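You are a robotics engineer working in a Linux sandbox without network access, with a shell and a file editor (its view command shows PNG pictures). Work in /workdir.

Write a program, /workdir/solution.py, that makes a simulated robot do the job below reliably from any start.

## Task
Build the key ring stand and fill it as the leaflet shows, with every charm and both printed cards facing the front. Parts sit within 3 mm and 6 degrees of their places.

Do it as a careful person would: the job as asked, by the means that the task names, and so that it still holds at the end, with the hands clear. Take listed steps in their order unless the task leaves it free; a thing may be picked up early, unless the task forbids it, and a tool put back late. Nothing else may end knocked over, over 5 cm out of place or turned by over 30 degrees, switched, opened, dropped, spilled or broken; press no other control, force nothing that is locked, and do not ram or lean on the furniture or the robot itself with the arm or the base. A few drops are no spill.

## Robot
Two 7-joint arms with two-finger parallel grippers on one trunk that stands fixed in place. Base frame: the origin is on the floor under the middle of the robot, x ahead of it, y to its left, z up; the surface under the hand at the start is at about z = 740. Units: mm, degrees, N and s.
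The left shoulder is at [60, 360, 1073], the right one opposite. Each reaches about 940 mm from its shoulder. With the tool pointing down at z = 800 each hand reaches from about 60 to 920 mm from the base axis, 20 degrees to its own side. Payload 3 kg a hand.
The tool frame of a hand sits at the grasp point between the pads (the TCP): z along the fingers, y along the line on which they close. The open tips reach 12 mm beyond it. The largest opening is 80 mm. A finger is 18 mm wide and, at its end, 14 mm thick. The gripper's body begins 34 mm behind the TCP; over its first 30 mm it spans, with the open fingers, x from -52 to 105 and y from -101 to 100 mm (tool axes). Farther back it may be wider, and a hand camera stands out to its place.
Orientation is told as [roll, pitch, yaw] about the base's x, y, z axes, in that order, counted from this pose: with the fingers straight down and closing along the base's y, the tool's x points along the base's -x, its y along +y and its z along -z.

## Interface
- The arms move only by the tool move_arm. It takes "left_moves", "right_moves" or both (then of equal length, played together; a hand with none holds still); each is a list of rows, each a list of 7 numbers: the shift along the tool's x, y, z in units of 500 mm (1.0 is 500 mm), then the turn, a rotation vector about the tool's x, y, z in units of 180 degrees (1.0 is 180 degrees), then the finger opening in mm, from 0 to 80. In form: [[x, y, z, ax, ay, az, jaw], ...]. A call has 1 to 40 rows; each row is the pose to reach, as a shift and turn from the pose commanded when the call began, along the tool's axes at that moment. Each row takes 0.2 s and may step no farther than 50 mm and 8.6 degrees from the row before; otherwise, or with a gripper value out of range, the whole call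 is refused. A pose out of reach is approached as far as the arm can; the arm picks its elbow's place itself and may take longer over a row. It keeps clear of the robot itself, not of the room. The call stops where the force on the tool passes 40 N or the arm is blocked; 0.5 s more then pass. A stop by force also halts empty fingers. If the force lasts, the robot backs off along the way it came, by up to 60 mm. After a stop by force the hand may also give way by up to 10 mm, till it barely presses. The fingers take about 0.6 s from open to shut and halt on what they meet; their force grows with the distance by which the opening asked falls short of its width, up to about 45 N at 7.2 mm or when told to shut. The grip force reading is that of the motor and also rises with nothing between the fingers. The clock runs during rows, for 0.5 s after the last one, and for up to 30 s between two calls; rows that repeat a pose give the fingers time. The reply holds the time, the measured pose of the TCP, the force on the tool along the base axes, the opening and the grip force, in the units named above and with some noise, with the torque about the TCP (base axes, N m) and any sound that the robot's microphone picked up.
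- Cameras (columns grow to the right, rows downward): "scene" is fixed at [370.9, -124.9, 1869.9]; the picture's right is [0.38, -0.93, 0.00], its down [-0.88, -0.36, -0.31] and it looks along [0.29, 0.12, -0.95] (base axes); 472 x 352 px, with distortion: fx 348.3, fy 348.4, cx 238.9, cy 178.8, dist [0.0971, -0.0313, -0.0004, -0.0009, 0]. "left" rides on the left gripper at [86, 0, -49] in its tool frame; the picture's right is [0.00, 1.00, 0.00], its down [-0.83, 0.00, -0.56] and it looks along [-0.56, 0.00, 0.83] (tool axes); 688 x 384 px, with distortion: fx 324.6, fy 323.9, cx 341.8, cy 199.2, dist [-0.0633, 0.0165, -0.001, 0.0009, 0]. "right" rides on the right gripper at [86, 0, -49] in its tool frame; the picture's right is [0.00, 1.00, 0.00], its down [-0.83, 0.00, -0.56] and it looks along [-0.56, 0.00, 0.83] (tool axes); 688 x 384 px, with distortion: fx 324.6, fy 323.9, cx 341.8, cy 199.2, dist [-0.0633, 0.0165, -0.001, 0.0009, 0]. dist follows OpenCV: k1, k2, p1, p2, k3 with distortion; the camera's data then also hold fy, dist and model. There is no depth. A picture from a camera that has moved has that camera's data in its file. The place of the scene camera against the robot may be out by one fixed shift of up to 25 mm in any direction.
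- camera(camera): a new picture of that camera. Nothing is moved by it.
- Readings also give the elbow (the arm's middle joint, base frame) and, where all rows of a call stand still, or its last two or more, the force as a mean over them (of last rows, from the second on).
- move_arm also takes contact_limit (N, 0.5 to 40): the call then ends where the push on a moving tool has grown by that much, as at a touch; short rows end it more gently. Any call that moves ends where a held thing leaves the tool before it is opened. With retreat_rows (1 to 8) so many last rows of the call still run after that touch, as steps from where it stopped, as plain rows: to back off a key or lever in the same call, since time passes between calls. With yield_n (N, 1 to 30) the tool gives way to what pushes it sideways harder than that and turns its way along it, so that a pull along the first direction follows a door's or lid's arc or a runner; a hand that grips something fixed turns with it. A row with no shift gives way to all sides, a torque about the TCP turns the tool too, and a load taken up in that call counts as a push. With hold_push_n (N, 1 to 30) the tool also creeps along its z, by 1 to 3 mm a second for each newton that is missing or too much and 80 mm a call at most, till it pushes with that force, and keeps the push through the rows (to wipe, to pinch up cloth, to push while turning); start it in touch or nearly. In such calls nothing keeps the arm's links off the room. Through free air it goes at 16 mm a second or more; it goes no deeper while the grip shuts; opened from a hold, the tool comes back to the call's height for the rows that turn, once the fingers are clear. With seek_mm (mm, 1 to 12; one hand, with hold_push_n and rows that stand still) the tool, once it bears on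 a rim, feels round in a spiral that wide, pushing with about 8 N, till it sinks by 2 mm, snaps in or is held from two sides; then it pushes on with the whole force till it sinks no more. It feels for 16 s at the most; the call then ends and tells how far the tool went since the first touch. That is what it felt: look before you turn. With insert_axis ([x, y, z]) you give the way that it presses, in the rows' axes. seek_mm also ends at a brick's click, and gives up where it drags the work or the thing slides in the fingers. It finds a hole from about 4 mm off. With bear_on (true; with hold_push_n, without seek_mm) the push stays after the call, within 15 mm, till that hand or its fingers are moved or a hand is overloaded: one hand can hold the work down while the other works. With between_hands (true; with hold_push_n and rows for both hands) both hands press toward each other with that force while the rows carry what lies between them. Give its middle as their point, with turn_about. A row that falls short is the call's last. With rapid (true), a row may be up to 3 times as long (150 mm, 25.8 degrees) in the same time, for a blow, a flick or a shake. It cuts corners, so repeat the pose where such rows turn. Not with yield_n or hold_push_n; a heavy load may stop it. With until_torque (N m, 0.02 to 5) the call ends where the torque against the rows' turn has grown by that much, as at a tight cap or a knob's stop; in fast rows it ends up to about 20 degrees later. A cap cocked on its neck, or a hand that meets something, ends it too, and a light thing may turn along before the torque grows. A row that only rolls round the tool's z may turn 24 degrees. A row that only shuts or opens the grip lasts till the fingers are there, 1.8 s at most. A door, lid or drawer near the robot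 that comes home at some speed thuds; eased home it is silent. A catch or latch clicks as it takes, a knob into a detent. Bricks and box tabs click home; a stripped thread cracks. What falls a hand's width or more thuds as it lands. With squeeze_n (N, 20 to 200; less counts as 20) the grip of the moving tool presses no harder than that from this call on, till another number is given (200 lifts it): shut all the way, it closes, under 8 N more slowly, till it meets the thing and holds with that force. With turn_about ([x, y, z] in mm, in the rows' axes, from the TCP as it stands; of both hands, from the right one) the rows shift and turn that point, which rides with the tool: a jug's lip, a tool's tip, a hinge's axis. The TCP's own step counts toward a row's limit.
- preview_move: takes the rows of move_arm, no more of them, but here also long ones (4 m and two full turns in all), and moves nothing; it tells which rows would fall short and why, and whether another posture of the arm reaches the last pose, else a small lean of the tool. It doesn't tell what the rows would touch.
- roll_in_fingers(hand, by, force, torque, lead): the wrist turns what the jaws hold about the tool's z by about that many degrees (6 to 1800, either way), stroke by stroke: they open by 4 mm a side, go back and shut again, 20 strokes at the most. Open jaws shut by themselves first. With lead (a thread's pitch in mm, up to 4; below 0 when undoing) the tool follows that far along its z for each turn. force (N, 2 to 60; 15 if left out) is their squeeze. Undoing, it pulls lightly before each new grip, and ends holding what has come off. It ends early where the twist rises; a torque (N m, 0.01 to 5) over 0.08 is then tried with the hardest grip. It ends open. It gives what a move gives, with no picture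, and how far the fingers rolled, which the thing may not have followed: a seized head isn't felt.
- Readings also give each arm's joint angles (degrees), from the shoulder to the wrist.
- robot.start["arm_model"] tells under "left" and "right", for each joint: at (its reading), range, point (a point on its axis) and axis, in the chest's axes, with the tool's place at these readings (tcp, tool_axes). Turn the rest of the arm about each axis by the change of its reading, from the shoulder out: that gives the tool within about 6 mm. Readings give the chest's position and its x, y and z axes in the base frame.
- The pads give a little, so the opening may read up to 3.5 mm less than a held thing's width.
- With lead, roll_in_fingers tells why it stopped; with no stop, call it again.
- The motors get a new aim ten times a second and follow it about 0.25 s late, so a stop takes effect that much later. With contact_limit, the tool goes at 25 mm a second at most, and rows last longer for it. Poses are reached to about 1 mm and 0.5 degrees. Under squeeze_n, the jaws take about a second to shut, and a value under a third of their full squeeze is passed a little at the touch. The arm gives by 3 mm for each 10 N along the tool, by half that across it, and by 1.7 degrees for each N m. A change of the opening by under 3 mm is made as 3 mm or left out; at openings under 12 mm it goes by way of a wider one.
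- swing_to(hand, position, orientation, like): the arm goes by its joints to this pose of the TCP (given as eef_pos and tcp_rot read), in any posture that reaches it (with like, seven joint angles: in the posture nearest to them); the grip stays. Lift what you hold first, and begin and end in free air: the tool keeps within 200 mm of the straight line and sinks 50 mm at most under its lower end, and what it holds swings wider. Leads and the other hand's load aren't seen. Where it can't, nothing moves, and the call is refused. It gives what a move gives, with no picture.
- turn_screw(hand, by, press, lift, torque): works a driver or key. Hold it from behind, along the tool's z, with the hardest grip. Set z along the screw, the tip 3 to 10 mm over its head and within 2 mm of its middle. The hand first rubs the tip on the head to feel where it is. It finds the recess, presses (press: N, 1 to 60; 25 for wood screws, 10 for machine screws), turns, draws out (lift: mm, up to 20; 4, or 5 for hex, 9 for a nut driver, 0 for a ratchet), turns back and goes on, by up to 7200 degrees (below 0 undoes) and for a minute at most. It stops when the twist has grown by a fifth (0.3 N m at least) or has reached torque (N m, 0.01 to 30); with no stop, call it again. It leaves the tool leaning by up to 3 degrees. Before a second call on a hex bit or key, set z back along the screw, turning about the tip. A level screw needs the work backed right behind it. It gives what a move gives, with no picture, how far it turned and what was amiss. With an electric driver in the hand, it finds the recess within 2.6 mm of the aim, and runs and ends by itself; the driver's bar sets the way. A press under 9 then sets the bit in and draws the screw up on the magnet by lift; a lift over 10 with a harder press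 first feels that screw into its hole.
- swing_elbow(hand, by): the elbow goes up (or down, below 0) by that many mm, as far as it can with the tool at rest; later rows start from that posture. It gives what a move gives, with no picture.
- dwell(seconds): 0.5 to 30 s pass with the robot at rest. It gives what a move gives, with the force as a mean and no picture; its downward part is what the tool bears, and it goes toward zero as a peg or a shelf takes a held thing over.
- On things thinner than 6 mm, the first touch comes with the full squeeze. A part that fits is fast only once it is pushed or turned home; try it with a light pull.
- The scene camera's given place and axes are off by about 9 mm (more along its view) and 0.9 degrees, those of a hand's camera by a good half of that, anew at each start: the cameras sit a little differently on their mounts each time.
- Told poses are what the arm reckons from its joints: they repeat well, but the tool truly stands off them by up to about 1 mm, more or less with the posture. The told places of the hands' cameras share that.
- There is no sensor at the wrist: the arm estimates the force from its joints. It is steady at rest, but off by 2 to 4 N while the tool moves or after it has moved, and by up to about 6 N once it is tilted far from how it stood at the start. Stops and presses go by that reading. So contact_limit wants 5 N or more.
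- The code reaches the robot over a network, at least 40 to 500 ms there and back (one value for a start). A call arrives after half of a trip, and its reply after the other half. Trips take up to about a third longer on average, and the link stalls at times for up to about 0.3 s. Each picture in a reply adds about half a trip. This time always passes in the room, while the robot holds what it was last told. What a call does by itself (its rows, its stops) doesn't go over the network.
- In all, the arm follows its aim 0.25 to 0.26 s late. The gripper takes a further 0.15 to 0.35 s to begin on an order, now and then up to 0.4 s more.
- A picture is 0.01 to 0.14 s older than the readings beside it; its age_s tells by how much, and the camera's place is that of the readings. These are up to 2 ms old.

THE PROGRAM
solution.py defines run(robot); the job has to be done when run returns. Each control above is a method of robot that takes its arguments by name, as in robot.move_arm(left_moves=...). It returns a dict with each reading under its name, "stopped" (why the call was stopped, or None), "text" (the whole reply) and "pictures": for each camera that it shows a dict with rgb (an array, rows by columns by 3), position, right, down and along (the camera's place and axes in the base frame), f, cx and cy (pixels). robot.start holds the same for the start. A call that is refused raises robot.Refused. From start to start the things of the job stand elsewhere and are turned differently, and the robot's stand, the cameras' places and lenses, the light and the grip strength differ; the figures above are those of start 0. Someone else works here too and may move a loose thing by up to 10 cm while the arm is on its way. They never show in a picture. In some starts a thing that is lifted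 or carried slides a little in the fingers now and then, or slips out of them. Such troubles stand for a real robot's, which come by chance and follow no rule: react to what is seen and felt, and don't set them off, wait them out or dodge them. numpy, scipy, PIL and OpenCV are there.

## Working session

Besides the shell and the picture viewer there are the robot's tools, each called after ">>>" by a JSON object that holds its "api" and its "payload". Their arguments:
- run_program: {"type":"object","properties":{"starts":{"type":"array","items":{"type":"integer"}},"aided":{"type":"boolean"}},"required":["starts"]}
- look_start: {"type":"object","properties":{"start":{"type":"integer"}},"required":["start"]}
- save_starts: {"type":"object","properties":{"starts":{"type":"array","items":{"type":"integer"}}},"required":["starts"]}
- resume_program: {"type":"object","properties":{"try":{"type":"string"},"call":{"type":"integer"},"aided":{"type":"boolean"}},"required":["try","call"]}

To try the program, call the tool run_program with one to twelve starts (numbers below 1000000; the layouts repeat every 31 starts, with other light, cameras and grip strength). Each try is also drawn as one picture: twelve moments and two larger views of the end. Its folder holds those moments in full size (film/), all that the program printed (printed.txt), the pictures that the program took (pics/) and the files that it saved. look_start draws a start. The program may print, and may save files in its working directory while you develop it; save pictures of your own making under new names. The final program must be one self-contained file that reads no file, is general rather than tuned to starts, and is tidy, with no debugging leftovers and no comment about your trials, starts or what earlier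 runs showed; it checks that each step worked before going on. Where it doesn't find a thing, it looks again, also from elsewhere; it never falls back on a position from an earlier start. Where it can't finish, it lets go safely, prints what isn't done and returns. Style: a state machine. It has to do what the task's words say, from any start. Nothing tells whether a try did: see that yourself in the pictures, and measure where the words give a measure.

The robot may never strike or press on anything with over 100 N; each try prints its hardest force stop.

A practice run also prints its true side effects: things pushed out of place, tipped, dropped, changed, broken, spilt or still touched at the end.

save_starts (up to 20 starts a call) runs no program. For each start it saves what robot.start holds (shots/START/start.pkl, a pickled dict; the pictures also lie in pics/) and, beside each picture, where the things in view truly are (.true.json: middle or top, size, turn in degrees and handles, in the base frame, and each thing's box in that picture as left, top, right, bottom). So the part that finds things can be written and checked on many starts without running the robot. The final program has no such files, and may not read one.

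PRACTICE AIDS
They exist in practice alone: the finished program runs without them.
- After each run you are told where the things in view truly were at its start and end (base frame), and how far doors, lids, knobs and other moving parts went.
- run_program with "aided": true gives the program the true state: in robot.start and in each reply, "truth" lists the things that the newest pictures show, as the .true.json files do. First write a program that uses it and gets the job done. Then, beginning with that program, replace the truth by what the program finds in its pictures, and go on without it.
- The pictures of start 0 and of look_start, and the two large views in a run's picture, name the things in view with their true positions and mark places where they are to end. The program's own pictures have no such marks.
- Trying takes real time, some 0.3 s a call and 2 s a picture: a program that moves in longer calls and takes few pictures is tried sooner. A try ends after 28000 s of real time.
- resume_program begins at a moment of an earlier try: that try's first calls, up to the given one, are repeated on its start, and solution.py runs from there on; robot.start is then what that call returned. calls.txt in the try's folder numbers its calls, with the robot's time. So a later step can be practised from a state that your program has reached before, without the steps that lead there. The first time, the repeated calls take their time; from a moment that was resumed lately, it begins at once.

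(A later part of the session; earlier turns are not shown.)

```bash
cd /workdir && cat src/d_search.py src/e_stray.py
```

```text
# ------------------------------------------------------------------- finding things on the table

KIT_AREA = np.array([[490.0, -560.0], [900.0, 520.0]])     # where the middle of a thing may lie


def ramp(values, start, end):
    return np.clip((values - start) / (end - start), 0, 1)


def local_contrast(brightness, width, full):
    level = np.log(brightness + 10)
    return np.tanh((level - cv2.GaussianBlur(level, (0, 0), width)) / full)


def light_wood(red, green, blue):
    return local_contrast(red + green, 6, 0.15)


def white(red, green, blue):
    return np.maximum(local_contrast(blue, 30, 0.6), 0) * ramp(blue / red, 0.62, 0.75)


def teal(red, green, blue):
    return ramp(red / green, 0.78, 0.62) * ramp(blue / green, 0.6, 0.75) * ramp(blue / green, 1.3, 1.15)


def card_colour(red, green, blue):
    return np.max([ramp(green / red, 0.55, 0.42), ramp(blue / red, 1.3, 1.55),
                   ramp(blue / green, 0.42, 0.3) * ramp(green / red, 0.7, 0.76)], axis=0)


def grid_probes(weight, xs, ys, zs):
    return np.array([(*point, weight) for point in itertools.product(xs, ys, zs)])


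@dataclass
class Pattern:
    """What a thing looks like: a colour measure, and weighted points at which to read it."""
    measure: callable
    probes: np.ndarray
    height: float
    yaws: np.ndarray
    room: tuple = (15, 15)      # no second find this near to the first, along its x and y


def base_pattern():
    """The top is lighter than its holes and than what lies around it."""
    on_top = np.flatnonzero(BASE.normals[:, :, 2].max(1) > 0)[::4]
    points, outward = BASE.points[on_top], BASE.normals[on_top].sum(1) * [1, 1, 0]
    beside = np.where(BASE.widths[on_top, :1] == ENDLESS, 1.5, 3.0)
    probes = [np.c_[points - 3 * outward, np.ones(len(points))], np.c_[points + beside * outward, -np.ones(len(points))]]
    return Pattern(light_wood, np.vstack(probes), DECK_Z, np.arange(-90, 90, 2.0))


def rail_pattern():
    ys = np.arange(-115, 116, 10.0)
    probes = [grid_probes(1, (-9, 9), ys, [-8]), grid_probes(-0.7, (-25, 25), ys, [-8]),
              grid_probes(-1, (-9, 9), (-136, -128, 128, 136), [-8])]
    return Pattern(white, np.vstack(probes), BOARD_Z + 24, np.arange(-90, 90, 2.0), room=(22, 200))


def holder_pattern():
    xs, ys = np.arange(-64, 65, 8.0), (90, 20)
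    probes = [grid_probes(1, xs, ys, [8]), grid_probes(1, xs[xs > -20], ys, [34]), grid_probes(2, xs[xs > 28], ys, [62]),
              grid_probes(-0.5, xs, (110, 55, 0), [8]), grid_probes(-2, xs[xs < -28], ys, [62])]
    return Pattern(teal, np.vstack(probes), DECK_Z, np.arange(-180, 180, 4.0))


def rack_pattern():
    xs, ys, heights = np.array(RACK_ROWS[:3]) - 2, np.add.outer(RACK_COLUMNS, (-17, 17)).ravel(), (12, 32, 48)
    probes = [grid_probes(1, xs, ys, heights), grid_probes(-1, xs - 20, ys, [32]), grid_probes(-1, xs + 20, ys, [32]),
              grid_probes(-2, xs, (-135, -64, 0, 64, 135), [48])]
    return Pattern(card_colour, np.vstack(probes), BOARD_Z + 19, np.arange(-45, 46, 3.0))


PATTERNS = {BASE: base_pattern(), RAIL: rail_pattern(), HOLDER: holder_pattern(), RACK: rack_pattern()}


def plan_view(pictures, images, xs, ys, z):
    """The mean of the images, each drawn onto the level plane at height z."""
    points = np.stack([*np.meshgrid(xs, ys, indexing="ij"), np.full((len(xs), len(ys)), z)], -1)
    total, count = 0.0, 0.5
    for picture, image in zip(pictures, images):
        pixels, inside = picture.project(points)
        inside &= pixels[..., 1] < picture.fingers_row
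        total, count = total + sample(image, pixels) * inside, count + inside
    return (total / count).astype(np.float32)


def candidates(pictures, pattern, region, count):
    """The level poses within the region at which the pictures best show the pattern."""
    cell = 2.5
    rim = int(np.linalg.norm(pattern.probes[:, :2], axis=1).max() / cell) + 2
    xs, ys = (np.arange(low - rim * cell, high + rim * cell, cell) for low, high in region.T)
    images = [pattern.measure(*np.moveaxis(cv2.GaussianBlur(p.rgb, (0, 0), 0.8) + 3, 2, 0)) for p in pictures]
    layers = {z: plan_view(pictures, images, xs, ys, pattern.height + z) for z in set(pattern.probes[:, 2])}
    size = len(xs) - 2 * rim, len(ys) - 2 * rim
    best, best_yaw = np.full(size, -np.inf), np.zeros(size)
    for yaw in pattern.yaws:
        score = np.zeros(size, np.float32)
        cells = np.rint(apply(pose(yaw=yaw), pattern.probes[:, :3])[:, :2] / cell).astype(int) + rim
        for (i, j), (z, weight) in zip(cells, pattern.probes[:, 2:]):
            score += float(weight) * layers[z][i:i + size[0], j:j + size[1]]
        best_yaw[score > best] = yaw
        best = np.maximum(best, score)
    places = np.stack([*np.meshgrid(xs[rim:-rim], ys[rim:-rim], indexing="ij"), np.zeros(size)], -1)
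    found = []
    for _ in range(count):
        peak = np.unravel_index(best.argmax(), size)
        found.append(pose(*places[peak][:2], pattern.height, yaw=best_yaw[peak]))
        best[(np.abs(apply(inv(found[-1]), places)[..., :2]) < pattern.room).all(-1)] = -np.inf
    return found


def settle(pictures, parts, part, guess):
    """Fits a loose part from a rough guess, and returns how well the pictures bear it out.

    The search cannot tell a base from one turned round, or a flat rail from one rolled on an edge.
    """
    family = [other for other in parts if other.rides_on(part)]
    doubt = [4, 4, 3, 0.8, 8, 1.5] if part.shape is RAIL else [6, 6, 0.7, 0.15, 0.15, 1.5]
    results = []
    for roll in (0, -20, 20) if part.shape is RAIL else (0,):
        part.local = guess @ pose(z=-12 - abs(roll) / 7, pitch=roll) @ pose(z=12)
        fit(pictures, parts, {part: doubt})
        for turn in (0, 180) if part.shape is BASE else (0,):
            part.local = part.local @ pose(yaw=turn)
            results.append((support(pictures, parts, family, fewest=100), part.local))
    quality, part.local = max(results, key=lambda result: result[0])
    return quality


def face_colour(pictures, parts, part):
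    """The colour of the bare card of a key ring, as shares of red, green and blue."""
    spots = grid_probes(0, (-1.2, 1.2), (-18, -14, 14, 18), np.arange(8, 43, 5.0))[:, :3]
    seen = []
    for picture in pictures:
        eye = picture.camera[:3, 3]
        sight = unit(apply(inv(part.pose), eye) - spots)
        points = apply(part.pose, spots)
        pixels, inside = picture.project(points)
        clear = inside & (sight[:, 0] * np.sign(spots[:, 0]) > 0.15) & ~picture.occluders(parts).hide(points, eye)
        seen.extend(sample(picture.rgb, pixels[None])[0, clear])
    return np.median(seen / (np.sum(seen, axis=1, keepdims=True) + 1), axis=0) if len(seen) >= 8 else None


# -------------------------------------------------------------------- finding a thing that fell

class Traces:
    """The edges in a picture that no known part accounts for, as a field and as pairs of rays."""

    def __init__(self, picture, parts):
        self.picture, self.eye = picture, picture.camera[:3, 3]
        occluders, unknown = picture.occluders(parts), np.ones(picture.rgb.shape[:2], np.float32)
        known = [Edges(picture, part, occluders) for part in parts]
        self.known, self.shown = np.vstack([edges.points for edges in known]), np.concatenate([edges.hits() for edges in known])
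        for pixel in picture.project(self.known)[0]:
            cv2.circle(unknown, np.rint(pixel).astype(int).tolist(), 2, 0, -1)
        self.unknown = unknown
        unknown[picture.fingers_row:] = 0
        du, dv = picture.slopes
        doubled = np.dstack([(du * du - dv * dv).sum(2), (2 * du * dv).sum(2)])     # twice the edge's angle
        contrast = np.maximum(np.sqrt(np.linalg.norm(doubled, axis=2)) - 1.0, 0)
        self.field = cv2.GaussianBlur(unit(doubled) * (unknown * contrast / (contrast + 5))[..., None], (0, 0), 1.3)
        detector = cv2.createLineSegmentDetector(cv2.LSD_REFINE_STD, 0.8, 0.6, 1.0)
        segments = np.vstack([detector.detect(np.ascontiguousarray(picture.rgb[..., k], np.uint8))[0].reshape(-1, 2, 2)
                              for k in range(3)])
        segments = segments[np.linalg.norm(segments[:, 1] - segments[:, 0], axis=1) > 14]
        segments = segments[sample(unknown, np.linspace(segments[:, 0], segments[:, 1], 12)).mean(0) > 0.55]
        self.rays = picture.rays(segments)

    def verdict(self, parts, part):
        """Of the part's edge points in view that no other edge lies near: how many are met, and how many there are.

        A known edge that the part would hide counts as one of them, and as met if it is missing.
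        """
        edges = Edges(self.picture, part, self.picture.occluders(parts))
        own = sample(self.unknown, edges.pixels[None])[0] > 0.5 if len(edges.points) else []
        behind = Solids([(part.pose, part.shape.boxes)]).hide(self.known, self.eye)
        return np.array([edges.hits()[own].sum() + (~self.shown[behind]).sum() / 2, np.sum(own) + behind.sum() / 2])

    def evidence(self, points, along):
        """How plainly an edge in the given direction runs through each point of a table of points."""
        pixels, inside = self.picture.project(points)
        du, dv = np.moveaxis(unit(self.picture.project(points + 0.5 * along)[0] - pixels), -1, 0)
        field = np.concatenate([sample(self.field, pixels[k:k + 30000]) for k in range(0, len(pixels), 30000)])
        return inside * (field[..., 0] * (dv * dv - du * du) - field[..., 1] * 2 * du * dv)


def stray_lines(traces, region, count=80):
    """The ends of straight edges in the region that two pictures show and the others bear out."""
    lines, sources = [], []
    for first, second in itertools.permutations(traces, 2):
        planes = [unit(np.cross(trace.rays[:, 0], trace.rays[:, 1])) for trace in (first, second)]
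        depths = planes[1] @ (second.eye - first.eye) / (first.rays @ planes[1].T + 1e-12)
        ends = np.swapaxes(first.eye + depths[..., None] * first.rays[:, :, None], 1, 2)
        spans = (second.rays[:, 0] * second.rays[:, 1]).sum(1)
        valid = (np.einsum("abk,bek->abe", unit(ends.mean(2) - second.eye), second.rays) > spans[:, None]).all(2)
        valid &= ((ends > region[0]) & (ends < region[1])).all((2, 3)) & (np.abs(planes[0] @ planes[1].T) < 0.97)
        valid &= np.linalg.norm(ends[:, :, 1] - ends[:, :, 0], axis=2) > 15
        lines.extend(ends[valid])
        sources.extend((first, segment) for segment in np.nonzero(valid)[0])
    if not lines:
        return []
    lines, kept, used = np.array(lines), [], set()
    points, ways = np.linspace(lines[:, 0], lines[:, 1], 12, axis=1), unit(lines[:, 1:] - lines[:, :1])
    for index in np.argsort(-sum(np.maximum(trace.evidence(points, ways).mean(1), 0) ** 0.5 for trace in traces)):
        line = lines[index]
        if sources[index] not in used and len(kept) < count and all(
                np.abs(line - other[::way]).max() > 3 for other in kept for way in (1, -1)):
            kept.append(line)
        used.add(sources[index])
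    return kept


def line_frame(start, end):
    """A frame at the start of a line with its x along it."""
    hinge = np.cross([1, 0, 0], unit(end - start) + [0, 1e-6, 0])
    return from_vector(np.r_[start, unit(hinge) * np.degrees(np.arccos(unit(end - start)[0]))])


def swept_poses(shape, lines):
    """The poses in which an edge of the shape ends where one of the lines does, at every roll about it."""
    rolls, poses = np.array([pose(roll=angle) for angle in range(0, 360, 3)]), []
    for strand in np.flatnonzero(np.bincount(shape.strand) > 6):
        points = shape.points[shape.strand == strand]
        edge = points[[0, -1]] + np.outer([-1, 1], points[1] - points[0])
        for line, way, own_way in itertools.product(lines, (1, -1), (1, -1)):
            if 0.55 < np.linalg.norm(line[1] - line[0]) / np.linalg.norm(edge[1] - edge[0]) < 1.08:
                poses.extend(line_frame(*line[::way]) @ rolls @ inv(line_frame(*edge[::own_way])))
    return np.array(poses).reshape(-1, 4, 4)


def find_in_fingers(picture, parts, card):
    """Fits a held card that may have turned far between the pads; returns how well the picture bears it out."""
    grasp, results = card.carrier, []
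    before = grasp.local
    for turn in sorted(range(-96, 97, 12), key=abs):
        grasp.local = pose(z=6, pitch=turn) @ pose(z=-6) @ before
        fit([picture], parts, {grasp: [3, 0.4, 3, 0.2, 4, 0.2]})
        results.append((support([picture], parts, [card]), grasp.local))
        if results[-1][0] > 0.85:
            break
    quality, grasp.local = max(results, key=lambda result: result[0])
    return quality


def flips(shape):
    """The four ways round in which a card takes up the same room."""
    return [pose(*shape.middle) @ pose(roll=roll, yaw=yaw) @ pose(*-shape.middle) for roll in (0, 180) for yaw in (0, 180)]


def lettering(picture, parts, card):
    """For each way round: how many points of the card's line of print show ink, and how many are in view."""
    half_width, low, high = CARDS[card.shape]
    spots = grid_probes(0, [-1.2], np.linspace(-half_width, half_width, 40), np.linspace(low, high, 6))[:, :3]
    either_way = [Part(card.name, card.shape, card.pose @ flip) for flip in flips(card.shape)]
    eye, occluders, counts = picture.camera[:3, 3], picture.occluders(parts + either_way), []
    contrast = np.linalg.norm(np.dstack(picture.slopes), axis=2) / (cv2.blur(picture.rgb.sum(2), (15, 15)) + 60)
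    for flip in flips(card.shape):
        points = apply(card.pose @ flip, spots)
        pixels, clear = picture.project(points)
        clear &= unit(points - eye) @ (card.pose @ flip)[:3, 0] > 0.35
        clear &= ~np.any([occluders.hide(apply(card.pose @ flip, spots + [0, y, z]), eye)
                          for y in (-2, 2) for z in (-2, 2)], axis=0)
        counts.append([(clear & (sample(contrast, pixels[None])[0] > 0.03)).sum(), clear.sum()])
    return np.array(counts)


def face_forward(card, counts):
    """Books a card as lying the way round that its lettering shows; a face out of view may or may not be printed."""
    options = [card.local @ flip for flip in flips(card.shape)]
    likely = (counts[:, 0] + 4) / (counts[:, 1] + 20) + [0.01 * option[2, 2] * card.fallen for option in options]
    card.local = options[likely.argmax()]


def lies_at_rest(part, others):
    """Whether a part touches something without lying inside it."""
    points = apply(part.pose, (part.shape.points - part.shape.middle) * 0.9 + part.shape.middle)
    buried = sum(other.shape.contains(apply(inv(other.pose), points + [0, 0, 1.5])) for other in others)
    return Solids([(part.pose, part.shape.bulk)]).clearances(obstacles(others)).min() < 4 and np.mean(buried > 0) < 0.3


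def find_fallen(pictures, parts, part, region, expected):
    """Moves a part to the pose, of any tilt, in which the pictures show it; returns how well they do."""
    shape, others = part.shape, [other for other in parts if other is not part]
    traces = [Traces(picture, others) for picture in pictures]
    guesses = np.concatenate([expected, swept_poses(shape, stray_lines(traces, region))])
    for count, keep in ((14, 3000), (120, 3000)):
        some = np.random.default_rng(0).permutation(len(shape.points))[:count]
        points, along = (vectors[some] @ np.swapaxes(guesses[:, :3, :3], 1, 2) for vectors in (shape.points, shape.along))
        points += guesses[:, None, :3, 3]
        scores = sum(trace.evidence(points, along).mean(1) for trace in traces) - 9 * (points[..., 2].min(1) < region[0, 2])
        guesses = guesses[np.argsort(-scores)[:keep]]
    distinct = list(expected)
    for guess in guesses:
        if len(distinct) < len(expected) + 6 and not any(shape.coincide(guess, other, 3) for other in distinct):
            distinct.append(guess)
    results = []
    for part.local in distinct:
        fit(pictures, parts, {part: [1.5, 1.5, 1.5, 2, 2, 2]})
        met, count = sum(trace.verdict(parts, part) for trace in traces) * [lies_at_rest(part, others), 1]
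        results.append((met - 0.5 * count, met / max(count, 100), part.local))
    _, quality, part.local = max(results, key=lambda result: result[0])
    return quality
```

```bash
cd /workdir && cat src/f_arms.py
```

```text
# ---------------------------------------------------------------------------------------- arms

FAST, CAREFUL, SLOW, CREEP = 45.0, 20.0, 8.0, 2.5     # mm a row
ROW_TURN = 8.0                                        # degrees a row
ARM_SPAN, WRIST_BEHIND, WRIST_ASIDE = 719.0, 207.0, 88.0
WRIST_RANGE = (-200.0, 110.0)
WRIST_RADIUS, HAND_RADIUS = 106.0, 130.0              # with room to spare
REST_JOINTS = [0, -29, 0, 149, 0, 60, 0]
JOINT_RESERVE = [8, 8, 8, 8, 25, 8, 8]


class Trouble(Exception):
    """Something did not go as planned; the state machine decides what comes next."""


class Stopped(Trouble):
    """A move was cut short."""


class Arm:
    """One arm: its readings, the pose it was last told, and what it can reach."""

    def __init__(self, robot, side):
        start = robot.start
        self.robot, self.side, self.sign = robot, side, 1 if side == "left" else -1
        self.model = {key: np.array(value, float) for key, value in start["arm_model"][side].items()}
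        self.chest = pose(*start["chest position"])
        self.shoulder = apply(self.chest, self.model["point"][1])
        self.read(start)
        self.aim, self.jaw = self.pose, float(np.clip(self.gap, 0, 80))
        self.mount = inv(self.pose) @ told_pose(start["pictures"][side])
        self.grasp = Part("grasp", None, np.eye(4), self)     # carries the held part as it slides
        self.rest = tool(440, 345 * self.sign, 1060)
        self.wall = 530.0                                     # y of the wall at the table's left end

    def read(self, reply):
        self.pose = tool(*reply[f"{self.side}_eef_pos"], *reply[f"{self.side}_tcp_rot"])
        self.gap = reply[f"{self.side}_finger_gap"]
        self.force = np.array(reply[f"{self.side}_wrist_force"])
        self.joints = reply[f"{self.side}_joint angles"]

    def fingers(self):
        """Where the fingers may block a view."""
        return self.pose, [corners + [[-1.5], [1.5]] for corners in hand_boxes(self.gap)[:6]]

    def look(self, *watched):
        """Lets the arms come to rest and takes a picture; later moves count from where they truly stand."""
        reply = self.robot.dwell(seconds=0.5)
        for arm in (self, *watched):
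            arm.read(reply)
            arm.aim = arm.pose
        return Picture(self.robot.camera(camera=self.side)["pictures"][self.side], self, watched)

    def posed(self, angles):
        """The pose of the tool and the place of the elbow at these joint angles."""
        model, frames = self.model, [self.chest]
        turns = Rotation.from_rotvec(model["axis"] * (angles - model["at"])[:, None], degrees=True).as_matrix()
        for turn, point in zip(turns, model["point"]):
            frames.append(frames[-1] @ np.r_[np.c_[turn, point - turn @ point], [[0, 0, 0, 1]]])
        return frames[-1] @ frame_of(model["tcp"], *model["tool_axes"][1:]), apply(frames[3], model["point"][3])

    def posture(self, target):
        """Joint angles that reach the pose with the elbow up and off the wall, or None."""
        def misfit(angles):
            hand, elbow = self.posed(angles)
            return np.r_[to_vector(inv(target) @ hand) * [1, 1, 1, 3, 3, 3],
                         max(self.sign * elbow[1] - 330, 0) / 20, (angles - REST_JOINTS)[:6] / 50]

        limits = self.model["range"].T + np.outer([1, -1], JOINT_RESERVE)
        for start in ([*REST_JOINTS[:6], self.wrist_angle(target)], [0, 35, 0, 120, 0, -10, -self.sign * heading(target @ DOWNWARD)]):
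            result = least_squares(misfit, np.clip(start, limits[0] + 1, limits[1] - 1), bounds=limits, max_nfev=40, ftol=1e-3)
            if np.abs(result.fun[:7]).max() < 1.5:
                return result.x
        return None

    def swing(self, target):
        """Goes to the pose by the joints; tells whether there is such a way."""
        turns = Rotation.from_matrix((target @ DOWNWARD)[:3, :3]).as_euler("xyz", degrees=True)
        posture = self.posture(target)
        if posture is None:
            return False
        try:
            reply = self.robot.swing_to(hand=self.side, position=target[:3, 3].tolist(),
                                        orientation=turns.tolist(), like=posture.tolist())
        except self.robot.Refused:
            return False
        self.read(reply)
        self.aim = self.pose
        if reply["stopped"]:
            raise Stopped(reply["stopped"])
        return True

    def stretch_left(self, target):
        """By how many mm the arm could still stretch at this pose."""
        axis = target[:3, 2]
        away = target[:3, 3] - WRIST_BEHIND * axis - self.shoulder
        return ARM_SPAN - np.linalg.norm(away - WRIST_ASIDE * unit(away - (away @ axis) * axis))

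    def wrist_angle(self, target):
        """About what the last joint reads at this pose, with the elbow up."""
        forearm = unit(target[:3, 3] - WRIST_BEHIND * target[:3, 2] - self.shoulder) - [0, 0, 0.55]
        x, y, _ = forearm @ target[:3, :3]
        return wrapped(45 - self.sign * np.degrees(np.arctan2(y, -x))) - 45

    def margin(self, target):
        """The stretch that is left, or a negative number where the wrist would be at its stop or at the wall."""
        free = WRIST_RANGE[0] < self.wrist_angle(target) < WRIST_RANGE[1] and self.wrist_from_wall(target) > 0
        return self.stretch_left(target) if free else -100.0

    def wrist_from_wall(self, target):
        return self.wall - WRIST_RADIUS - target[1, 3] + WRIST_BEHIND * target[1, 2]

    def within_reach(self, target):
        """The pose itself, or one drawn toward the shoulder as far as is needed."""
        target = pose(y=min(self.wall - HAND_RADIUS - target[1, 3], self.wrist_from_wall(target), 0)) @ target
        inward = unit((self.shoulder - target[:3, 3]) * [1, 1, 0])
        while self.stretch_left(target) < 4 and (self.shoulder - target[:3, 3]) @ inward > 300:
            target = pose(*(3 * inward)) @ target
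        return target

    def _coordinates(self, target):
        """Place, lean and twist of a pose, with the twist counted the way that the wrist can turn."""
        hinge = np.cross([0, 0, -1], target[:3, 2])
        lean = unit(hinge) * np.degrees(np.arctan2(np.linalg.norm(hinge), -target[2, 2]))
        twist = heading(from_vector(np.r_[0, 0, 0, -lean]) @ target @ DOWNWARD)
        dx, dy, _ = target[:3, 3] - self.shoulder
        rough = np.degrees(np.arctan2(dy, dx)) + self.sign * self.wrist_angle(target)
        return np.r_[target[:3, 3], lean[:2], rough + wrapped(twist - rough)]

    def between(self, start, end, step):
        """Poses from start (not included) to end, a step apart, and half that at either end."""
        first, last = self._coordinates(start), self._coordinates(end)
        change = last - first
        if abs(wrapped(change[5])) < 40:
            change[5] = wrapped(change[5])
        turn = np.linalg.norm(change[3:5]) + abs(change[5])
        count = int(np.ceil(max(np.linalg.norm(change[:3]) / step, turn / ROW_TURN, 1e-3)))
        shares = np.r_[(np.arange(count) + 0.5) / count, 1] if count > 1 else [1]
        return [from_vector(np.r_[c[:5], 0]) @ tool(yaw=c[5]) for c in first + np.outer(shares, change)]

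    def path(self, *legs):
        """The rows' poses for legs of (goal, step)."""
        poses = [self.aim]
        for goal, step in legs:
            poses += self.between(poses[-1], goal, step)
        return poses[1:]

    def move(self, *legs, jaw=None):
        self.jaw = self.jaw if jaw is None else jaw
        drive({self: self.path(*legs) or [self.aim]})


def drive(paths):
    """Plays the arms' paths together, and raises Stopped where they are not followed to the end."""
    robot, length = next(iter(paths)).robot, max(map(len, paths.values()))
    for first in range(0, length, 40):
        moves, ends = {}, {}
        for arm, path in paths.items():
            targets = [path[min(k, len(path) - 1)] for k in range(first, min(first + 40, length))]
            steps = [to_vector(inv(arm.aim) @ target) / np.repeat([500, 180], 3) for target in targets]
            moves[f"{arm.side}_moves"] = [[*map(float, step), float(arm.jaw)] for step in steps]
            ends[arm] = targets[-1]
        reply = robot.move_arm(**moves)
        reason = reply["stopped"] or ("out of reach" if "out of reach" in reply["text"] else None)
        for arm in paths:
            arm.read(reply)
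            arm.aim = arm.pose if reason else ends[arm]
        if reason:
            raise Stopped(reason)
```

```bash
cd /workdir && cat src/g_plans.py
```

```text
# ------------------------------------------------------------------------------------ planning

CARD_LEAN = 3.2                # key rings tip forward in their slots under the weight of the charm
HOVER = 16.0                   # height over the rim of a seat from which it is looked at
BITES = (7.0, 11.0)            # how far the finger tips may reach onto a fallen part
GRAZE = 1.2                    # how much nearer than usual they may come to what it lies on
STEEPEST = 44                  # slant at which a card can still be pinched
KEPT, JUT = 9.0, 24.0          # how far the middle of a pushed card stays on the table, and how far the card juts out
LONGEST_PUSH = 130.0
FLOORS = (TABLE_Z, BOARD_Z, RACK_TOP - 13, RACK_TOP, DECK_Z)
MEETING = pose(620, 0, 1110)   # where one hand takes a part from the other
STAND_OFF = 90.0               # how far from there each hand waits
OVER_LOW = 120.0               # height over a nearly level grip at which the hand turns
STAND_AT = np.array([660.0, 0.0])
RACK_TO_BOARD = pose(7.4, -300, BOARD_Z - RACK_TOP)
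RACK_TO_TABLE = pose(-196.6, 310, TABLE_Z - RACK_TOP)


@dataclass(eq=False)
class Seat:
    """A place in the stand: the name of the part that belongs there, and what it sits on."""
    label: str
    wants: str
    local: np.ndarray
    host: "Seat" = None
    depth: float = SEAT_DEPTH
    drop: float = 0.0          # the last stretch, where the hand has no room and the part slides down alone
    by_way_of: "Seat" = None   # where the part can be set down to be gripped anew
    after: tuple = ()          # the seats that are to be filled first
    part: Part = None
    put_off: bool = False

    @property
    def pose(self):
        return self.local if self.host is None else self.host.part.pose @ self.local


def halfway(seats):
    """The free places by way of which a part can get into these seats."""
    return [seat.by_way_of for seat in seats if seat.by_way_of and seat.by_way_of.part is None]


def leaflet(base):
    """The seats in the leaflet's order.

    The hand needs the room over the rows behind the one that it fills, and the sign leaves the inner
    back slots open from the side only; the outer slots of the middle row serve to change the grip.
    """
    def chained(first, seats):
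        for earlier, later in itertools.pairwise([first, *((seat,) for seat in seats)]):
            later[0].after = earlier
        return seats

    floor = Seat("base", "base", None, part=base)
    uprights = (*(Seat(f"{name} side", "side", pose(0, y), floor) for name, y in (("right", -85), ("left", 85))),
                Seat("post", "post", pose(82, 0, -2), floor, depth=SEAT_DEPTH + 2))
    rails = [Seat(f"rail {row + 1}", "rail", pose(x, 0, top + 24), floor, depth=9) for row, (x, top) in enumerate(STEPS)]
    sign, price = Seat("sign", "sign", pose(z=176), uprights[2]), Seat("price card", "price card", pose(-88), floor, drop=6)
    rings = []
    for inner, outer in (("red", "white"), ("blue", "yellow")):
        half = [Seat(f"{colour} key ring in row {row + 1}", colour, pose(0, COLUMNS[colour]), rails[row])
                for row, colour in ((0, outer), (0, inner), (1, inner), (2, inner), (2, outer), (1, outer))]
        for seat in half[2:5]:
            seat.by_way_of = half[5]
        rings += chained((price,), half)
    return [*uprights, *chained(uprights, [*rails, sign, price]), *sorted(rings, key=lambda seat: seat.host is not rails[0])]


@dataclass(eq=False)
class Grip:
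    """A pose of the tool in a part's frame, the width of what it closes on, and how awkward it is."""
    pose: np.ndarray
    width: float
    cost: float


@dataclass
class Handling:
    """How a kind of part is held: as it is set in, and by which boxes, across which axes, when it has fallen."""
    shape: Shape
    thickness: float
    openings: tuple            # the usual one first
    poses: list                # of the tool, each with its cost
    holds: list
    turns: tuple = (0,)        # turns about z that leave it the same
    circles: tuple = (1.0, 1.7, 2.5)     # radii in which it is led round on a rim that it has met

    @cached_property
    def grips(self):
        return [Grip(place, self.thickness, cost) for place, cost in self.poses]

    @cached_property
    def free_grips(self):
        """All the grips on its holds that keep the hand clear of the rest of it."""
        itself, grips = Solids([(np.eye(4), self.shape.bulk)]), []
        for corners, axis in self.holds:
            width, found = np.ptp(corners[:, axis]), list(grips_round(corners, axis))
            clear = np.min([room(itself, [backed_off(place, by) for place, _ in found], width + 3) for by in (0, 20)], 0)
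            grips += [Grip(place, width, 4 * (1 - share) + np.linalg.norm(place[:3, 3] - self.shape.middle) / 60)
                      for (place, share), clearance in zip(found, clear) if clearance > 1.4]
        return grips


def grips_round(corners, axis):
    """Poses of the tool that close across one axis of a box, each with the share of the pads that lies on it."""
    half, closing = np.ptp(corners, axis=0) / 2, np.eye(3)[axis]
    pads = grid_probes(0, np.linspace(-8, 8, 7), [0], np.linspace(-6.5, 11.5, 10))[:, :3]
    for angle in range(0, 360, 15):
        frame = frame_of(corners.mean(0), closing, np.roll(closing, 1)) @ pose(pitch=angle)
        x, z = frame[:3, 0], frame[:3, 2]
        span = np.abs(x) @ half
        for aside, bite in itertools.product(np.linspace(-span, span, 2 * int(span / 10) + 3)[1:-1], BITES):
            entry = np.max(-(half + np.sign(z) * aside * x) / (np.abs(z) + 1e-9))
            place = frame @ pose(aside, 0, entry + bite - 12)
            share = (np.abs(apply(place, pads) - corners.mean(0)) < half).all(1).mean()
            if share > 0.25:
                yield from ((place @ pose(yaw=turn), share) for turn in (0, 180))


def edge_grips(offsets, z):
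    """Grips from above across a part's x, at these distances from its middle, the camera either way."""
    return [(tool(0, way * offset, z, yaw=yaw), cost + (0.3 if way * yaw > 0 else 0))
            for offset, cost in offsets for way in ((1, -1) if offset else (1,)) for yaw in (-90, 90)]


def leaning_grips(*variants):
    """Grips across a part's x with the wrist toward either end of it and the camera on top."""
    return [(tool(0, way * offset, z, pitch=lean, yaw=way * 90), cost)
            for offset, z, lean, cost in variants for way in (1, -1)]


HANDLING = {handling.shape: handling for handling in (
    Handling(SIDE, 9, (24,), [(tool(-2, 0, 40, pitch=-lean) @ pose(yaw=turn), abs(lean) / 10 + turn / 180)
                              for lean in (0, 10, 20, 30, -10) for turn in (0, 180)],
             [*((corners, 1) for corners in SIDE.boxes[:4]), (box((24, 68), 4.5, (44, 70)), 0),
              (box((-26, -8), 4.5, (-SEAT_DEPTH, 42)), 2), (box((-74, -56), 4.5, (0, 14)), 2)]),
    Handling(POST, 16, (30,), [(tool(0, -25, 168, pitch=lean, yaw=90), abs(lean) / 10) for lean in (0, -10, -20, -30, 10)],
             [(POST.boxes[0], 0), (POST.boxes[0], 1), (POST.boxes[1], 0), (POST.boxes[1], 2)],
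             turns=(0, 180), circles=(3.0, 4.5, 6.0)),
    Handling(RAIL, 26, (38, 31), [(grip, cost + extra) for z, extra in ((-6, 0), (1, 2)) for grip, cost
                                  in edge_grips([(0, 0), (30, 0.5), (55, 1), (80, 1.5), (104, 2), (112, 4)], z)],
             [(RAIL.boxes[0], 0), (RAIL.boxes[0], 2)], turns=(0, 180)),
    Handling(SIGN, 2, (14,), edge_grips([(0, 0), (20, 0.5), (40, 1)], 42)
             + leaning_grips((20, 40, 15, 1.5), (10, 40, 32, 2.5)), [(SIGN.boxes[0], 0)]),
    Handling(PRICE_CARD, 2, (14,), edge_grips([(0, 0), (15, 1)], 29)
             + leaning_grips((15, 27, 15, 1.5), (18, 25, 30, 2.5)), [(PRICE_CARD.boxes[0], 0)]),
    Handling(KEY_RING, 2, (14,), edge_grips([(0, 0), (11, 0.5)], 52.5) + leaning_grips((27, 39, 70, 2)),
             [(KEY_RING.boxes[0], 0), (KEY_RING.bulk[1], 1)]))}


@dataclass
class Plan:
    """One errand: an arm takes a part by a grip, then sets it in a seat or drags its carrier along."""
    arm: Arm
    part: Part
    grip: Grip
    opening: float
    turn: float = 0.0
    seat: Seat = None
    drag: list = None
    sweep: tuple = ()          # the poses by which the hand stands up a card that it has pinched at a slant
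    attempts: int = 0
    examined: bool = False

    @property
    def handling(self):
        return HANDLING[self.part.shape]

    @property
    def hold(self):
        """The pose of the tool in the part's frame as it is before the turn."""
        return pose(yaw=self.turn) @ self.grip.pose

    @property
    def taking(self):
        return self.sweep[-1] if self.sweep else self.part.upright @ self.hold

    @property
    def entry(self):
        return self.sweep[0] if self.sweep else self.taking

    @property
    def key(self):
        return self.arm, self.part, self.grip, self.turn

    def stations(self):
        """The poses that the hand has to reach with open and with shut fingers."""
        opened, shut = [], []
        if not self.part.held:
            opened += [backed_off(self.entry, by) for by in (GRAZE if self.sweep else 0, 15, 30)]
            shut += [*self.sweep[2::2], raised(self.taking, SEAT_DEPTH + HOVER)]
        if self.seat:
            seated = raised(self.seat.pose @ self.grip.pose, self.seat.drop)
            opened += [seated, backed_off(seated, 15)]
            shut += [raised(seated, self.seat.depth + HOVER)]
        return opened, shut


class Push(Plan):
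    """An errand without a grip: the finger tips slide a card along, by the poses of the sweep."""

    def stations(self):
        return [raised(self.sweep[0], by) for by in (15, 30)], [raised(place, 4) for place in self.sweep]


def lies_low(target):
    """Whether the tool is so nearly level that the wrist has to roll over."""
    return bool(target[2, 2] > -0.3 or (target[2, 2] > -0.75 and target[0, 2] > 0.3))


def backed_off(target, by):
    return target @ pose(z=-by)


def obstacles(parts, *without):
    return Solids([(part.pose, part.shape.bulk) for part in parts if not any(part.rides_on(other) for other in without)])


def room(solids, targets, gap, load=()):
    """The clearance of the hand, and of the (pose in the hand, boxes) of its load, at each pose."""
    bodies = [(np.eye(4), hand_boxes(gap)), *load]
    hands = Solids([(target @ local, boxes) for target in targets for local, boxes in bodies])
    return hands.clearances(solids).reshape(len(targets), -1).min(1)


def merit(clearance, margin, cost):
    """How good a plan is; minus infinity where it cannot be done."""
    if clearance < 1.5 or margin < 3:
        return -np.inf
    return min(clearance, 6) + min(margin, 18) / 4 - cost


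def best_plan(parts, options, failed):
    """The best of the (plan, cost) options that can be done, or None; those that have failed come last."""
    best, best_merit, solids = None, -np.inf, cache(lambda part: obstacles(parts, part))
    for plan, cost in options:
        opened, shut = plan.stations()
        margin = min(plan.arm.margin(target) for target in opened + shut)
        cost += np.linalg.norm(opened[0][:2, 3] - plan.arm.shoulder[:2]) / 1000 + 5 * failed.count(plan.key)
        if merit(np.inf, margin, cost) > best_merit:
            clearance = min(*room(solids(plan.part), opened, plan.opening), *room(solids(plan.part), shut, plan.grip.width))
            if merit(clearance, margin, cost) > best_merit and (not plan.part.fallen or all(
                    plan.arm.posture(raised(opened[1], by)) is not None for by in (0, OVER_LOW))):
                best, best_merit = plan, merit(clearance, margin, cost)
    return best


def transfers(arms, offered, seats):
    """The options for bringing one of the offered parts into one of the seats by a usual grip."""
    for part in offered:
        handling = HANDLING[part.shape]
        for arm, seat, (rank, opening), turn, grip in itertools.product(
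                arms, seats, enumerate(handling.openings), handling.turns, handling.grips):
            yield Plan(arm, part, grip, opening, turn, seat), grip.cost + 5 * rank


def pick_ups(arms, parts, part):
    """The options for taking a fallen part by any grip at all."""
    solids = obstacles(parts, part)
    for grip in HANDLING[part.shape].free_grips:
        taking = part.pose @ grip.pose
        if taking[2, 2] < 0.3 and room(solids, [taking], grip.width + 5)[0] > 1.5:
            for arm, (spare, cost) in itertools.product(arms, ((12, 0), (6, 1))):
                yield Plan(arm, part, grip, grip.width + spare), grip.cost + cost + tilt(taking @ DOWNWARD) / 45


def scoops(arms, parts, card):
    """The options for a card that lies too flat: its edge is pinched at a slant, and it swings into line as that rises."""
    corners, solids = card.shape.boxes[0], obstacles(parts, card)
    half, up = np.ptp(corners, axis=0) / 2, np.sign(card.pose[2, 0]) * np.eye(3)[0]
    for outward in (*np.eye(3)[1:], *-np.eye(3)[1:]):
        edge = frame_of(corners.mean(0) + outward * half - up, up, -outward)
        length, span = 2 * np.abs(outward) @ half, np.abs(edge[:3, 0]) @ half - 8
        lying = card.pose @ edge
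        askew = np.degrees(np.arcsin(lying[2, 0]))
        for slant, aside, twist, turn in itertools.product(
                (20, 30, 38, STEEPEST), np.linspace(-span, span, 7), np.array([0, -18, 18]) - askew, (0, 180)):
            def gap(lifted, bite):
                angle = np.radians(slant - lifted)
                return bite * np.tan(angle) + 2 / np.cos(angle)

            def hand(lifted, bite):
                return (lying @ pose(z=length, roll=lifted) @ pose(aside, 0, -length, roll=slant - lifted)
                        @ pose(0, gap(lifted, bite) / 2, pitch=twist) @ pose(z=bite - 12, yaw=turn))

            bite = next((bite for bite in (7, 5.5, 4, 3, 2) if hand(0, bite)[2, 2] < -0.4
                         and room(solids, [backed_off(hand(0, bite), GRAZE)], gap(0, bite) + 10)[0] > 1.5), None)
            if bite:
                sweep = tuple(hand(lifted, bite) for lifted in np.linspace(0, slant, slant // 8 + 2))
                grip = Grip(edge @ pose(aside, 1, pitch=twist) @ pose(z=bite - 12, yaw=turn), 2, 0)
                cost = 16 / bite + (slant / 30) ** 2 + abs(aside) / span + abs(twist) / 12 + length / 60
                yield from ((Plan(arm, card, grip, gap(0, bite) + 10, sweep=sweep), cost) for arm in arms)


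def slides(card, solids, edge):
    """Direction, length and cost of the ways by which a card gets to the table's front edge, or to a free lane there."""
    (front, right, low), (back, left, high) = Solids([(raised(card.pose, 1.5), card.shape.bulk)]).bounds()
    to_go, lane = min(card.middle[0] - KEPT, front + JUT) - edge, box((edge, back), (right - 6, left + 6), (low, high))
    for angle in (0, -20, 20, -45, 45, -70, 70, -90, 90) if to_go > 0 else ():
        way = -pose(yaw=angle)[:3, 0]
        lengths = np.arange(0, min(to_go / max(-way[0], 0.01), 600), 2.0)
        shifts, rests = [pose(*(length * way)) for length in lengths], to_go + lengths * way[0]
        slid = Solids([(raised(shift @ card.pose, 1.5), card.shape.bulk) for shift in shifts])
        clearances = slid.clearances(solids).reshape(len(shifts), -1).min(1)
        free = np.logical_and.accumulate(clearances > min(clearances[0], 0) - 2)
        leads_on = (rests < 3) | (Solids([(shift, [lane]) for shift in shifts]).clearances(solids) > 0)
        costs = np.where(free & leads_on, rests / 40 + lengths / 200 + (rests >= 3), np.inf)
        if costs.argmin() > 1:
            yield angle, min(lengths[costs.argmin()], LONGEST_PUSH), costs.min()


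def pushes(arms, parts, card, edge):
    """The options for pushing a card, in line with its middle, with the finger tips on what it lies on."""
    itself, behind = Solids([(card.pose, card.shape.bulk)]), np.arange(100, 0, -1.5)
    floors = [floor for floor in FLOORS if -3 < floor - itself.bounds()[0][2] and floor < itself.bounds()[1][2]]
    for (angle, length, cost), floor, (yaw, gap), (roll, pitch) in itertools.product(
            slides(card, obstacles(parts, card), edge), floors, ((0, 16), (180, 16), (0, 0), (180, 0), (90, 0), (-90, 0)),
            ((0, 0), (0, -10), (10, -10), (-10, -10), (0, -20), (0, -30))):
        way, hand = -pose(yaw=angle)[:3, 0], pose(roll=roll, pitch=pitch) @ tool(yaw=angle + yaw)
        tips = pose(*(card.middle[:2] - 12 * hand[:2, 2]), floor - Solids([(hand, hand_boxes(gap))]).bounds()[0][2])
        touching = room(itself, [pose(*(-by * way)) @ raised(tips, 1.2) @ hand for by in behind], gap) < 0
        if touching.any():
            sweep = [pose(*((by - behind[touching.argmax()]) * way)) @ tips @ hand for by in np.linspace(-6, length, 10)]
            cost += (floor - floors[0]) / 3 + (gap == 0) + abs(yaw) % 180 / 90 + np.hypot(roll * 3, pitch) / 15
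            yield from ((Push(arm, card, Grip(np.eye(4), gap, 0), gap, sweep=sweep), cost) for arm in arms)


def settings(plan, seats):
    """The options for setting a held part in by the grip that it is held with, if that is like a usual one."""
    held = inv(plan.part.pose) @ plan.arm.pose
    for seat, turn in itertools.product(seats, plan.handling.turns):
        grip = Grip(pose(yaw=-turn) @ held, plan.grip.width, 0)
        unlike = min(angle_between(grip.pose, usual.pose) for usual in plan.handling.grips)
        if unlike < 32:
            yield Plan(plan.arm, plan.part, grip, plan.handling.openings[0], turn, seat), unlike / 10


def leaves_room(hold, opening, other):
    """The clearance between a hand that comes or goes at this pose and the other plan's hand."""
    others = Solids([(other.hold, hand_boxes(gap)) for gap in (other.grip.width, other.opening)])
    return room(others, [backed_off(hold, by) for by in (0, 25, 50)], opening).min()


def plan_hand_over(giving, arms, parts, seats, failed):
    """The other hand's grip on a held part: one to set it in with, or else one that leaves room for that."""
    def apart(plan):
        return min(leaves_room(plan.hold, plan.opening, giving), leaves_room(giving.hold, giving.opening, plan))

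    part, taker = giving.part, next(arm for arm in arms if arm is not giving.arm)
    options = [(plan, cost + 40 / apart(plan)) for plan, cost in transfers([taker], [part], seats) if apart(plan) > 8]
    direct = best_plan(parts, options, failed)
    final = direct or best_plan(parts, transfers(arms, [part], seats), failed)
    if direct or not final:
        return direct
    best, best_merit = None, -np.inf
    for grip in giving.handling.free_grips:
        plan = Plan(taker, part, grip, grip.width + 12)
        cost = grip.cost + 5 * failed.count(plan.key)
        if 6 - cost > best_merit:
            value = merit(min(apart(plan), leaves_room(plan.hold, plan.opening, final)) / 5, 3, cost + 0.75)
            best, best_merit = (plan, value) if value > best_merit else (best, best_merit)
    return best


def meetings(giving, taking):
    """Poses of a part in which both hands can hold it, each from its own side; the easiest first."""
    left, right = sorted((giving, taking), key=lambda plan: -plan.arm.sign)
    wrists, middle = [backed_off(plan.hold, WRIST_BEHIND)[:3, 3] for plan in (left, right)], (left.hold + right.hold)[:3, 3] / 2
    between = frame_of(middle, wrists[0] - wrists[1], (wrists[0] + wrists[1]) / 2 - middle + [1e-3, 2e-3, 3e-3])
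    found = []
    for pitch, yaw in itertools.product(range(-180, 180, 20), (0, -20, 20)):
        place = MEETING @ pose(yaw=yaw) @ pose(pitch=pitch) @ inv(between)
        hands = [(plan.arm, place @ backed_off(plan.hold, by)) for plan in (left, right) for by in (0, STAND_OFF)]
        if all(arm.margin(hand) > 10 and hand[0, 2] > -0.3 and hand[2, 2] < 0.3 for arm, hand in hands):
            found.append((sum(hand[2, 2] - hand[0, 2] for arm, hand in hands) + abs(yaw) / 40, place, hands))
    for _, place, hands in sorted(found, key=lambda entry: entry[0]):
        postures = [arm.posture(hand) for arm, hand in hands]
        if all(posture is not None and posture[5] > 20 for posture in postures):
            yield place


def plan_drag(arms, parts, handles, ways):
    """The grip on one of the handles with which their carrier gets farthest along one of the ways."""
    best, best_merit = None, -np.inf
    for part, way in itertools.product(handles, ways):
        handling, carrier = HANDLING[part.shape], part.root
        opening = handling.openings[0]
        standing, passed = obstacles(parts, part), obstacles(parts, carrier)
        for arm, grip in itertools.product(arms, handling.grips):
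            taking = part.upright @ grip.pose
            targets = [place @ inv(carrier.pose) @ taking for place in way]
            able = np.array([arm.margin(target) for target in targets]) > 5
            able &= np.abs(np.diff([arm.wrist_angle(target) for target in [taking, *targets]])) < 90
            count = np.cumprod(able).sum()
            if count and arm.margin(taking) > 5:
                count = np.cumprod(room(passed, targets[:count], opening) > 5).sum()
                value = merit(room(standing, [taking], opening)[0], arm.margin(backed_off(taking, 30)), grip.cost)
                value -= len(way) - count + 10 * (count < len(way))
                if count and value > best_merit:
                    best, best_merit = Plan(arm, part, grip, opening, drag=way[:count]), value
    return best


def level_way(*stations):
    """Level poses a short step apart through stations of (x, y, yaw)."""
    way = []
    for start, end in itertools.pairwise(np.array(stations, float)):
        count = int(np.ceil(max(np.linalg.norm(end[:2] - start[:2]) / 10, abs(end[2] - start[2]) / 4)))
        way += [pose(x, y, DECK_Z, yaw=yaw) for x, y, yaw in np.linspace(start, end, count + 1)[1:]]
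    return way


def crowding(base, parts, places, wanted):
    """For each place of the base, how badly it falls short of the wanted distance from other things."""
    others = Solids([(part.pose, part.shape.bulk) for part in parts
                     if not part.rides_on(base) and part.shape not in GROUND])
    return np.maximum(wanted - Solids([(place, BASE.boxes) for place in places]).clearances(others), 0) ** 2


def overhang(board, places):
    """For each place of the base, how far its feet come too near the front or back edge of the board."""
    feet = np.array([apply(inv(board.pose) @ place, BASE_FEET)[:, 0] for place in places])
    return np.maximum(np.abs(feet).max(1) + 10 - BOARD.boxes[0][1, 0], 0)


def building_site(base, board, parts, arm):
    """A free spot for the base, facing the robot, where the arm that brings the key rings reaches all of it."""
    spots = np.array(list(itertools.product(STAND_AT[0] + np.arange(0, 90, 5.0), np.arange(-110, 40, 5.0))))
    places = [pose(x, y, DECK_Z) for x, y in spots]
    farthest = tool(0, COLUMNS["white"] - 11, 140, yaw=-90)
    shortfall = np.maximum([15 - arm.margin(place @ farthest) for place in places], 0)
    cost = crowding(base, parts, places, 22) / 3 + np.linalg.norm((spots - STAND_AT) * [1.5, 1], axis=1)
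    return spots[(cost + 5 * shortfall + 3 * overhang(board, places)).argmin()]


def ways_to_site(base, board, parts, site):
    """The clearest way there: slide to a spot, turn on it, slide on; either way round if that is close."""
    def trouble(places):
        return crowding(base, parts, places, 10) + overhang(board, places) ** 2

    start, yaw = base.pose[:2, 3], heading(base.pose)
    spots = [start, site, *itertools.product(np.arange(680, 800, 10.0), np.arange(-110, 50, 8.0))]
    options = []
    for first in [yaw] + ([yaw - 360 * np.sign(yaw)] if abs(yaw) > 150 else []):
        turns = [pose(z=DECK_Z, yaw=angle) for angle in np.linspace(first, 0, 16)]
        turning = trouble([pose(*spot) @ turn for spot in spots for turn in turns])
        detours = [np.linalg.norm(spot - start) + np.linalg.norm(spot - site) for spot in np.array(spots)]
        promising = np.argsort(turning.reshape(len(spots), -1).sum(1) + detours)[:8]
        ways = [level_way((*start, first), (*spots[k], first), (*spots[k], 0), (*site, 0)) for k in promising]
        options.append(min(ways, key=lambda way: trouble(way).sum() + 5 * len(way)))
    return options


def plan_route(arm, parts, goal, gap):
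    """Legs that take the hand and its load to the goal over everything, no higher than need be."""
    held = [part for part in parts if part.rides_on(arm)]
    load = [(inv(arm.pose) @ part.pose, part.shape.bulk) for part in held]
    solids, start = obstacles(parts, arm), arm.aim
    ends = room(solids, [start, goal], gap, load)
    best, best_slack = None, -np.inf
    for rise in (None, 0, 20, 40, 65, 90, 120, 150, 185, 220, 260):
        corners = [] if rise is None else [
            arm.within_reach(raised(end, max(start[2, 3], goal[2, 3]) + rise - end[2, 3])) for end in (start, goal)]
        samples = [target for a, b in itertools.pairwise([start, *corners, goal]) for target in arm.between(a, b, 12)]
        gone = np.array([[np.linalg.norm((target - end)[:3, 3]) for end in (start, goal)] for target in samples])
        needed = np.minimum((ends - 1.5 + 0.2 * np.maximum(gone - 20, 0)).min(1), 20)
        slack = (room(solids, samples, gap, load) - needed).min()
        if slack > best_slack + 0.5 or slack >= 0:
            best, best_slack = corners, slack
        if slack >= 0:
            break
    corners = [corner for corner in best if min(np.linalg.norm(corner - end) for end in (start, goal)) > 0.5]
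    return [(corner, FAST) for corner in corners] + [(goal, FAST)]
```

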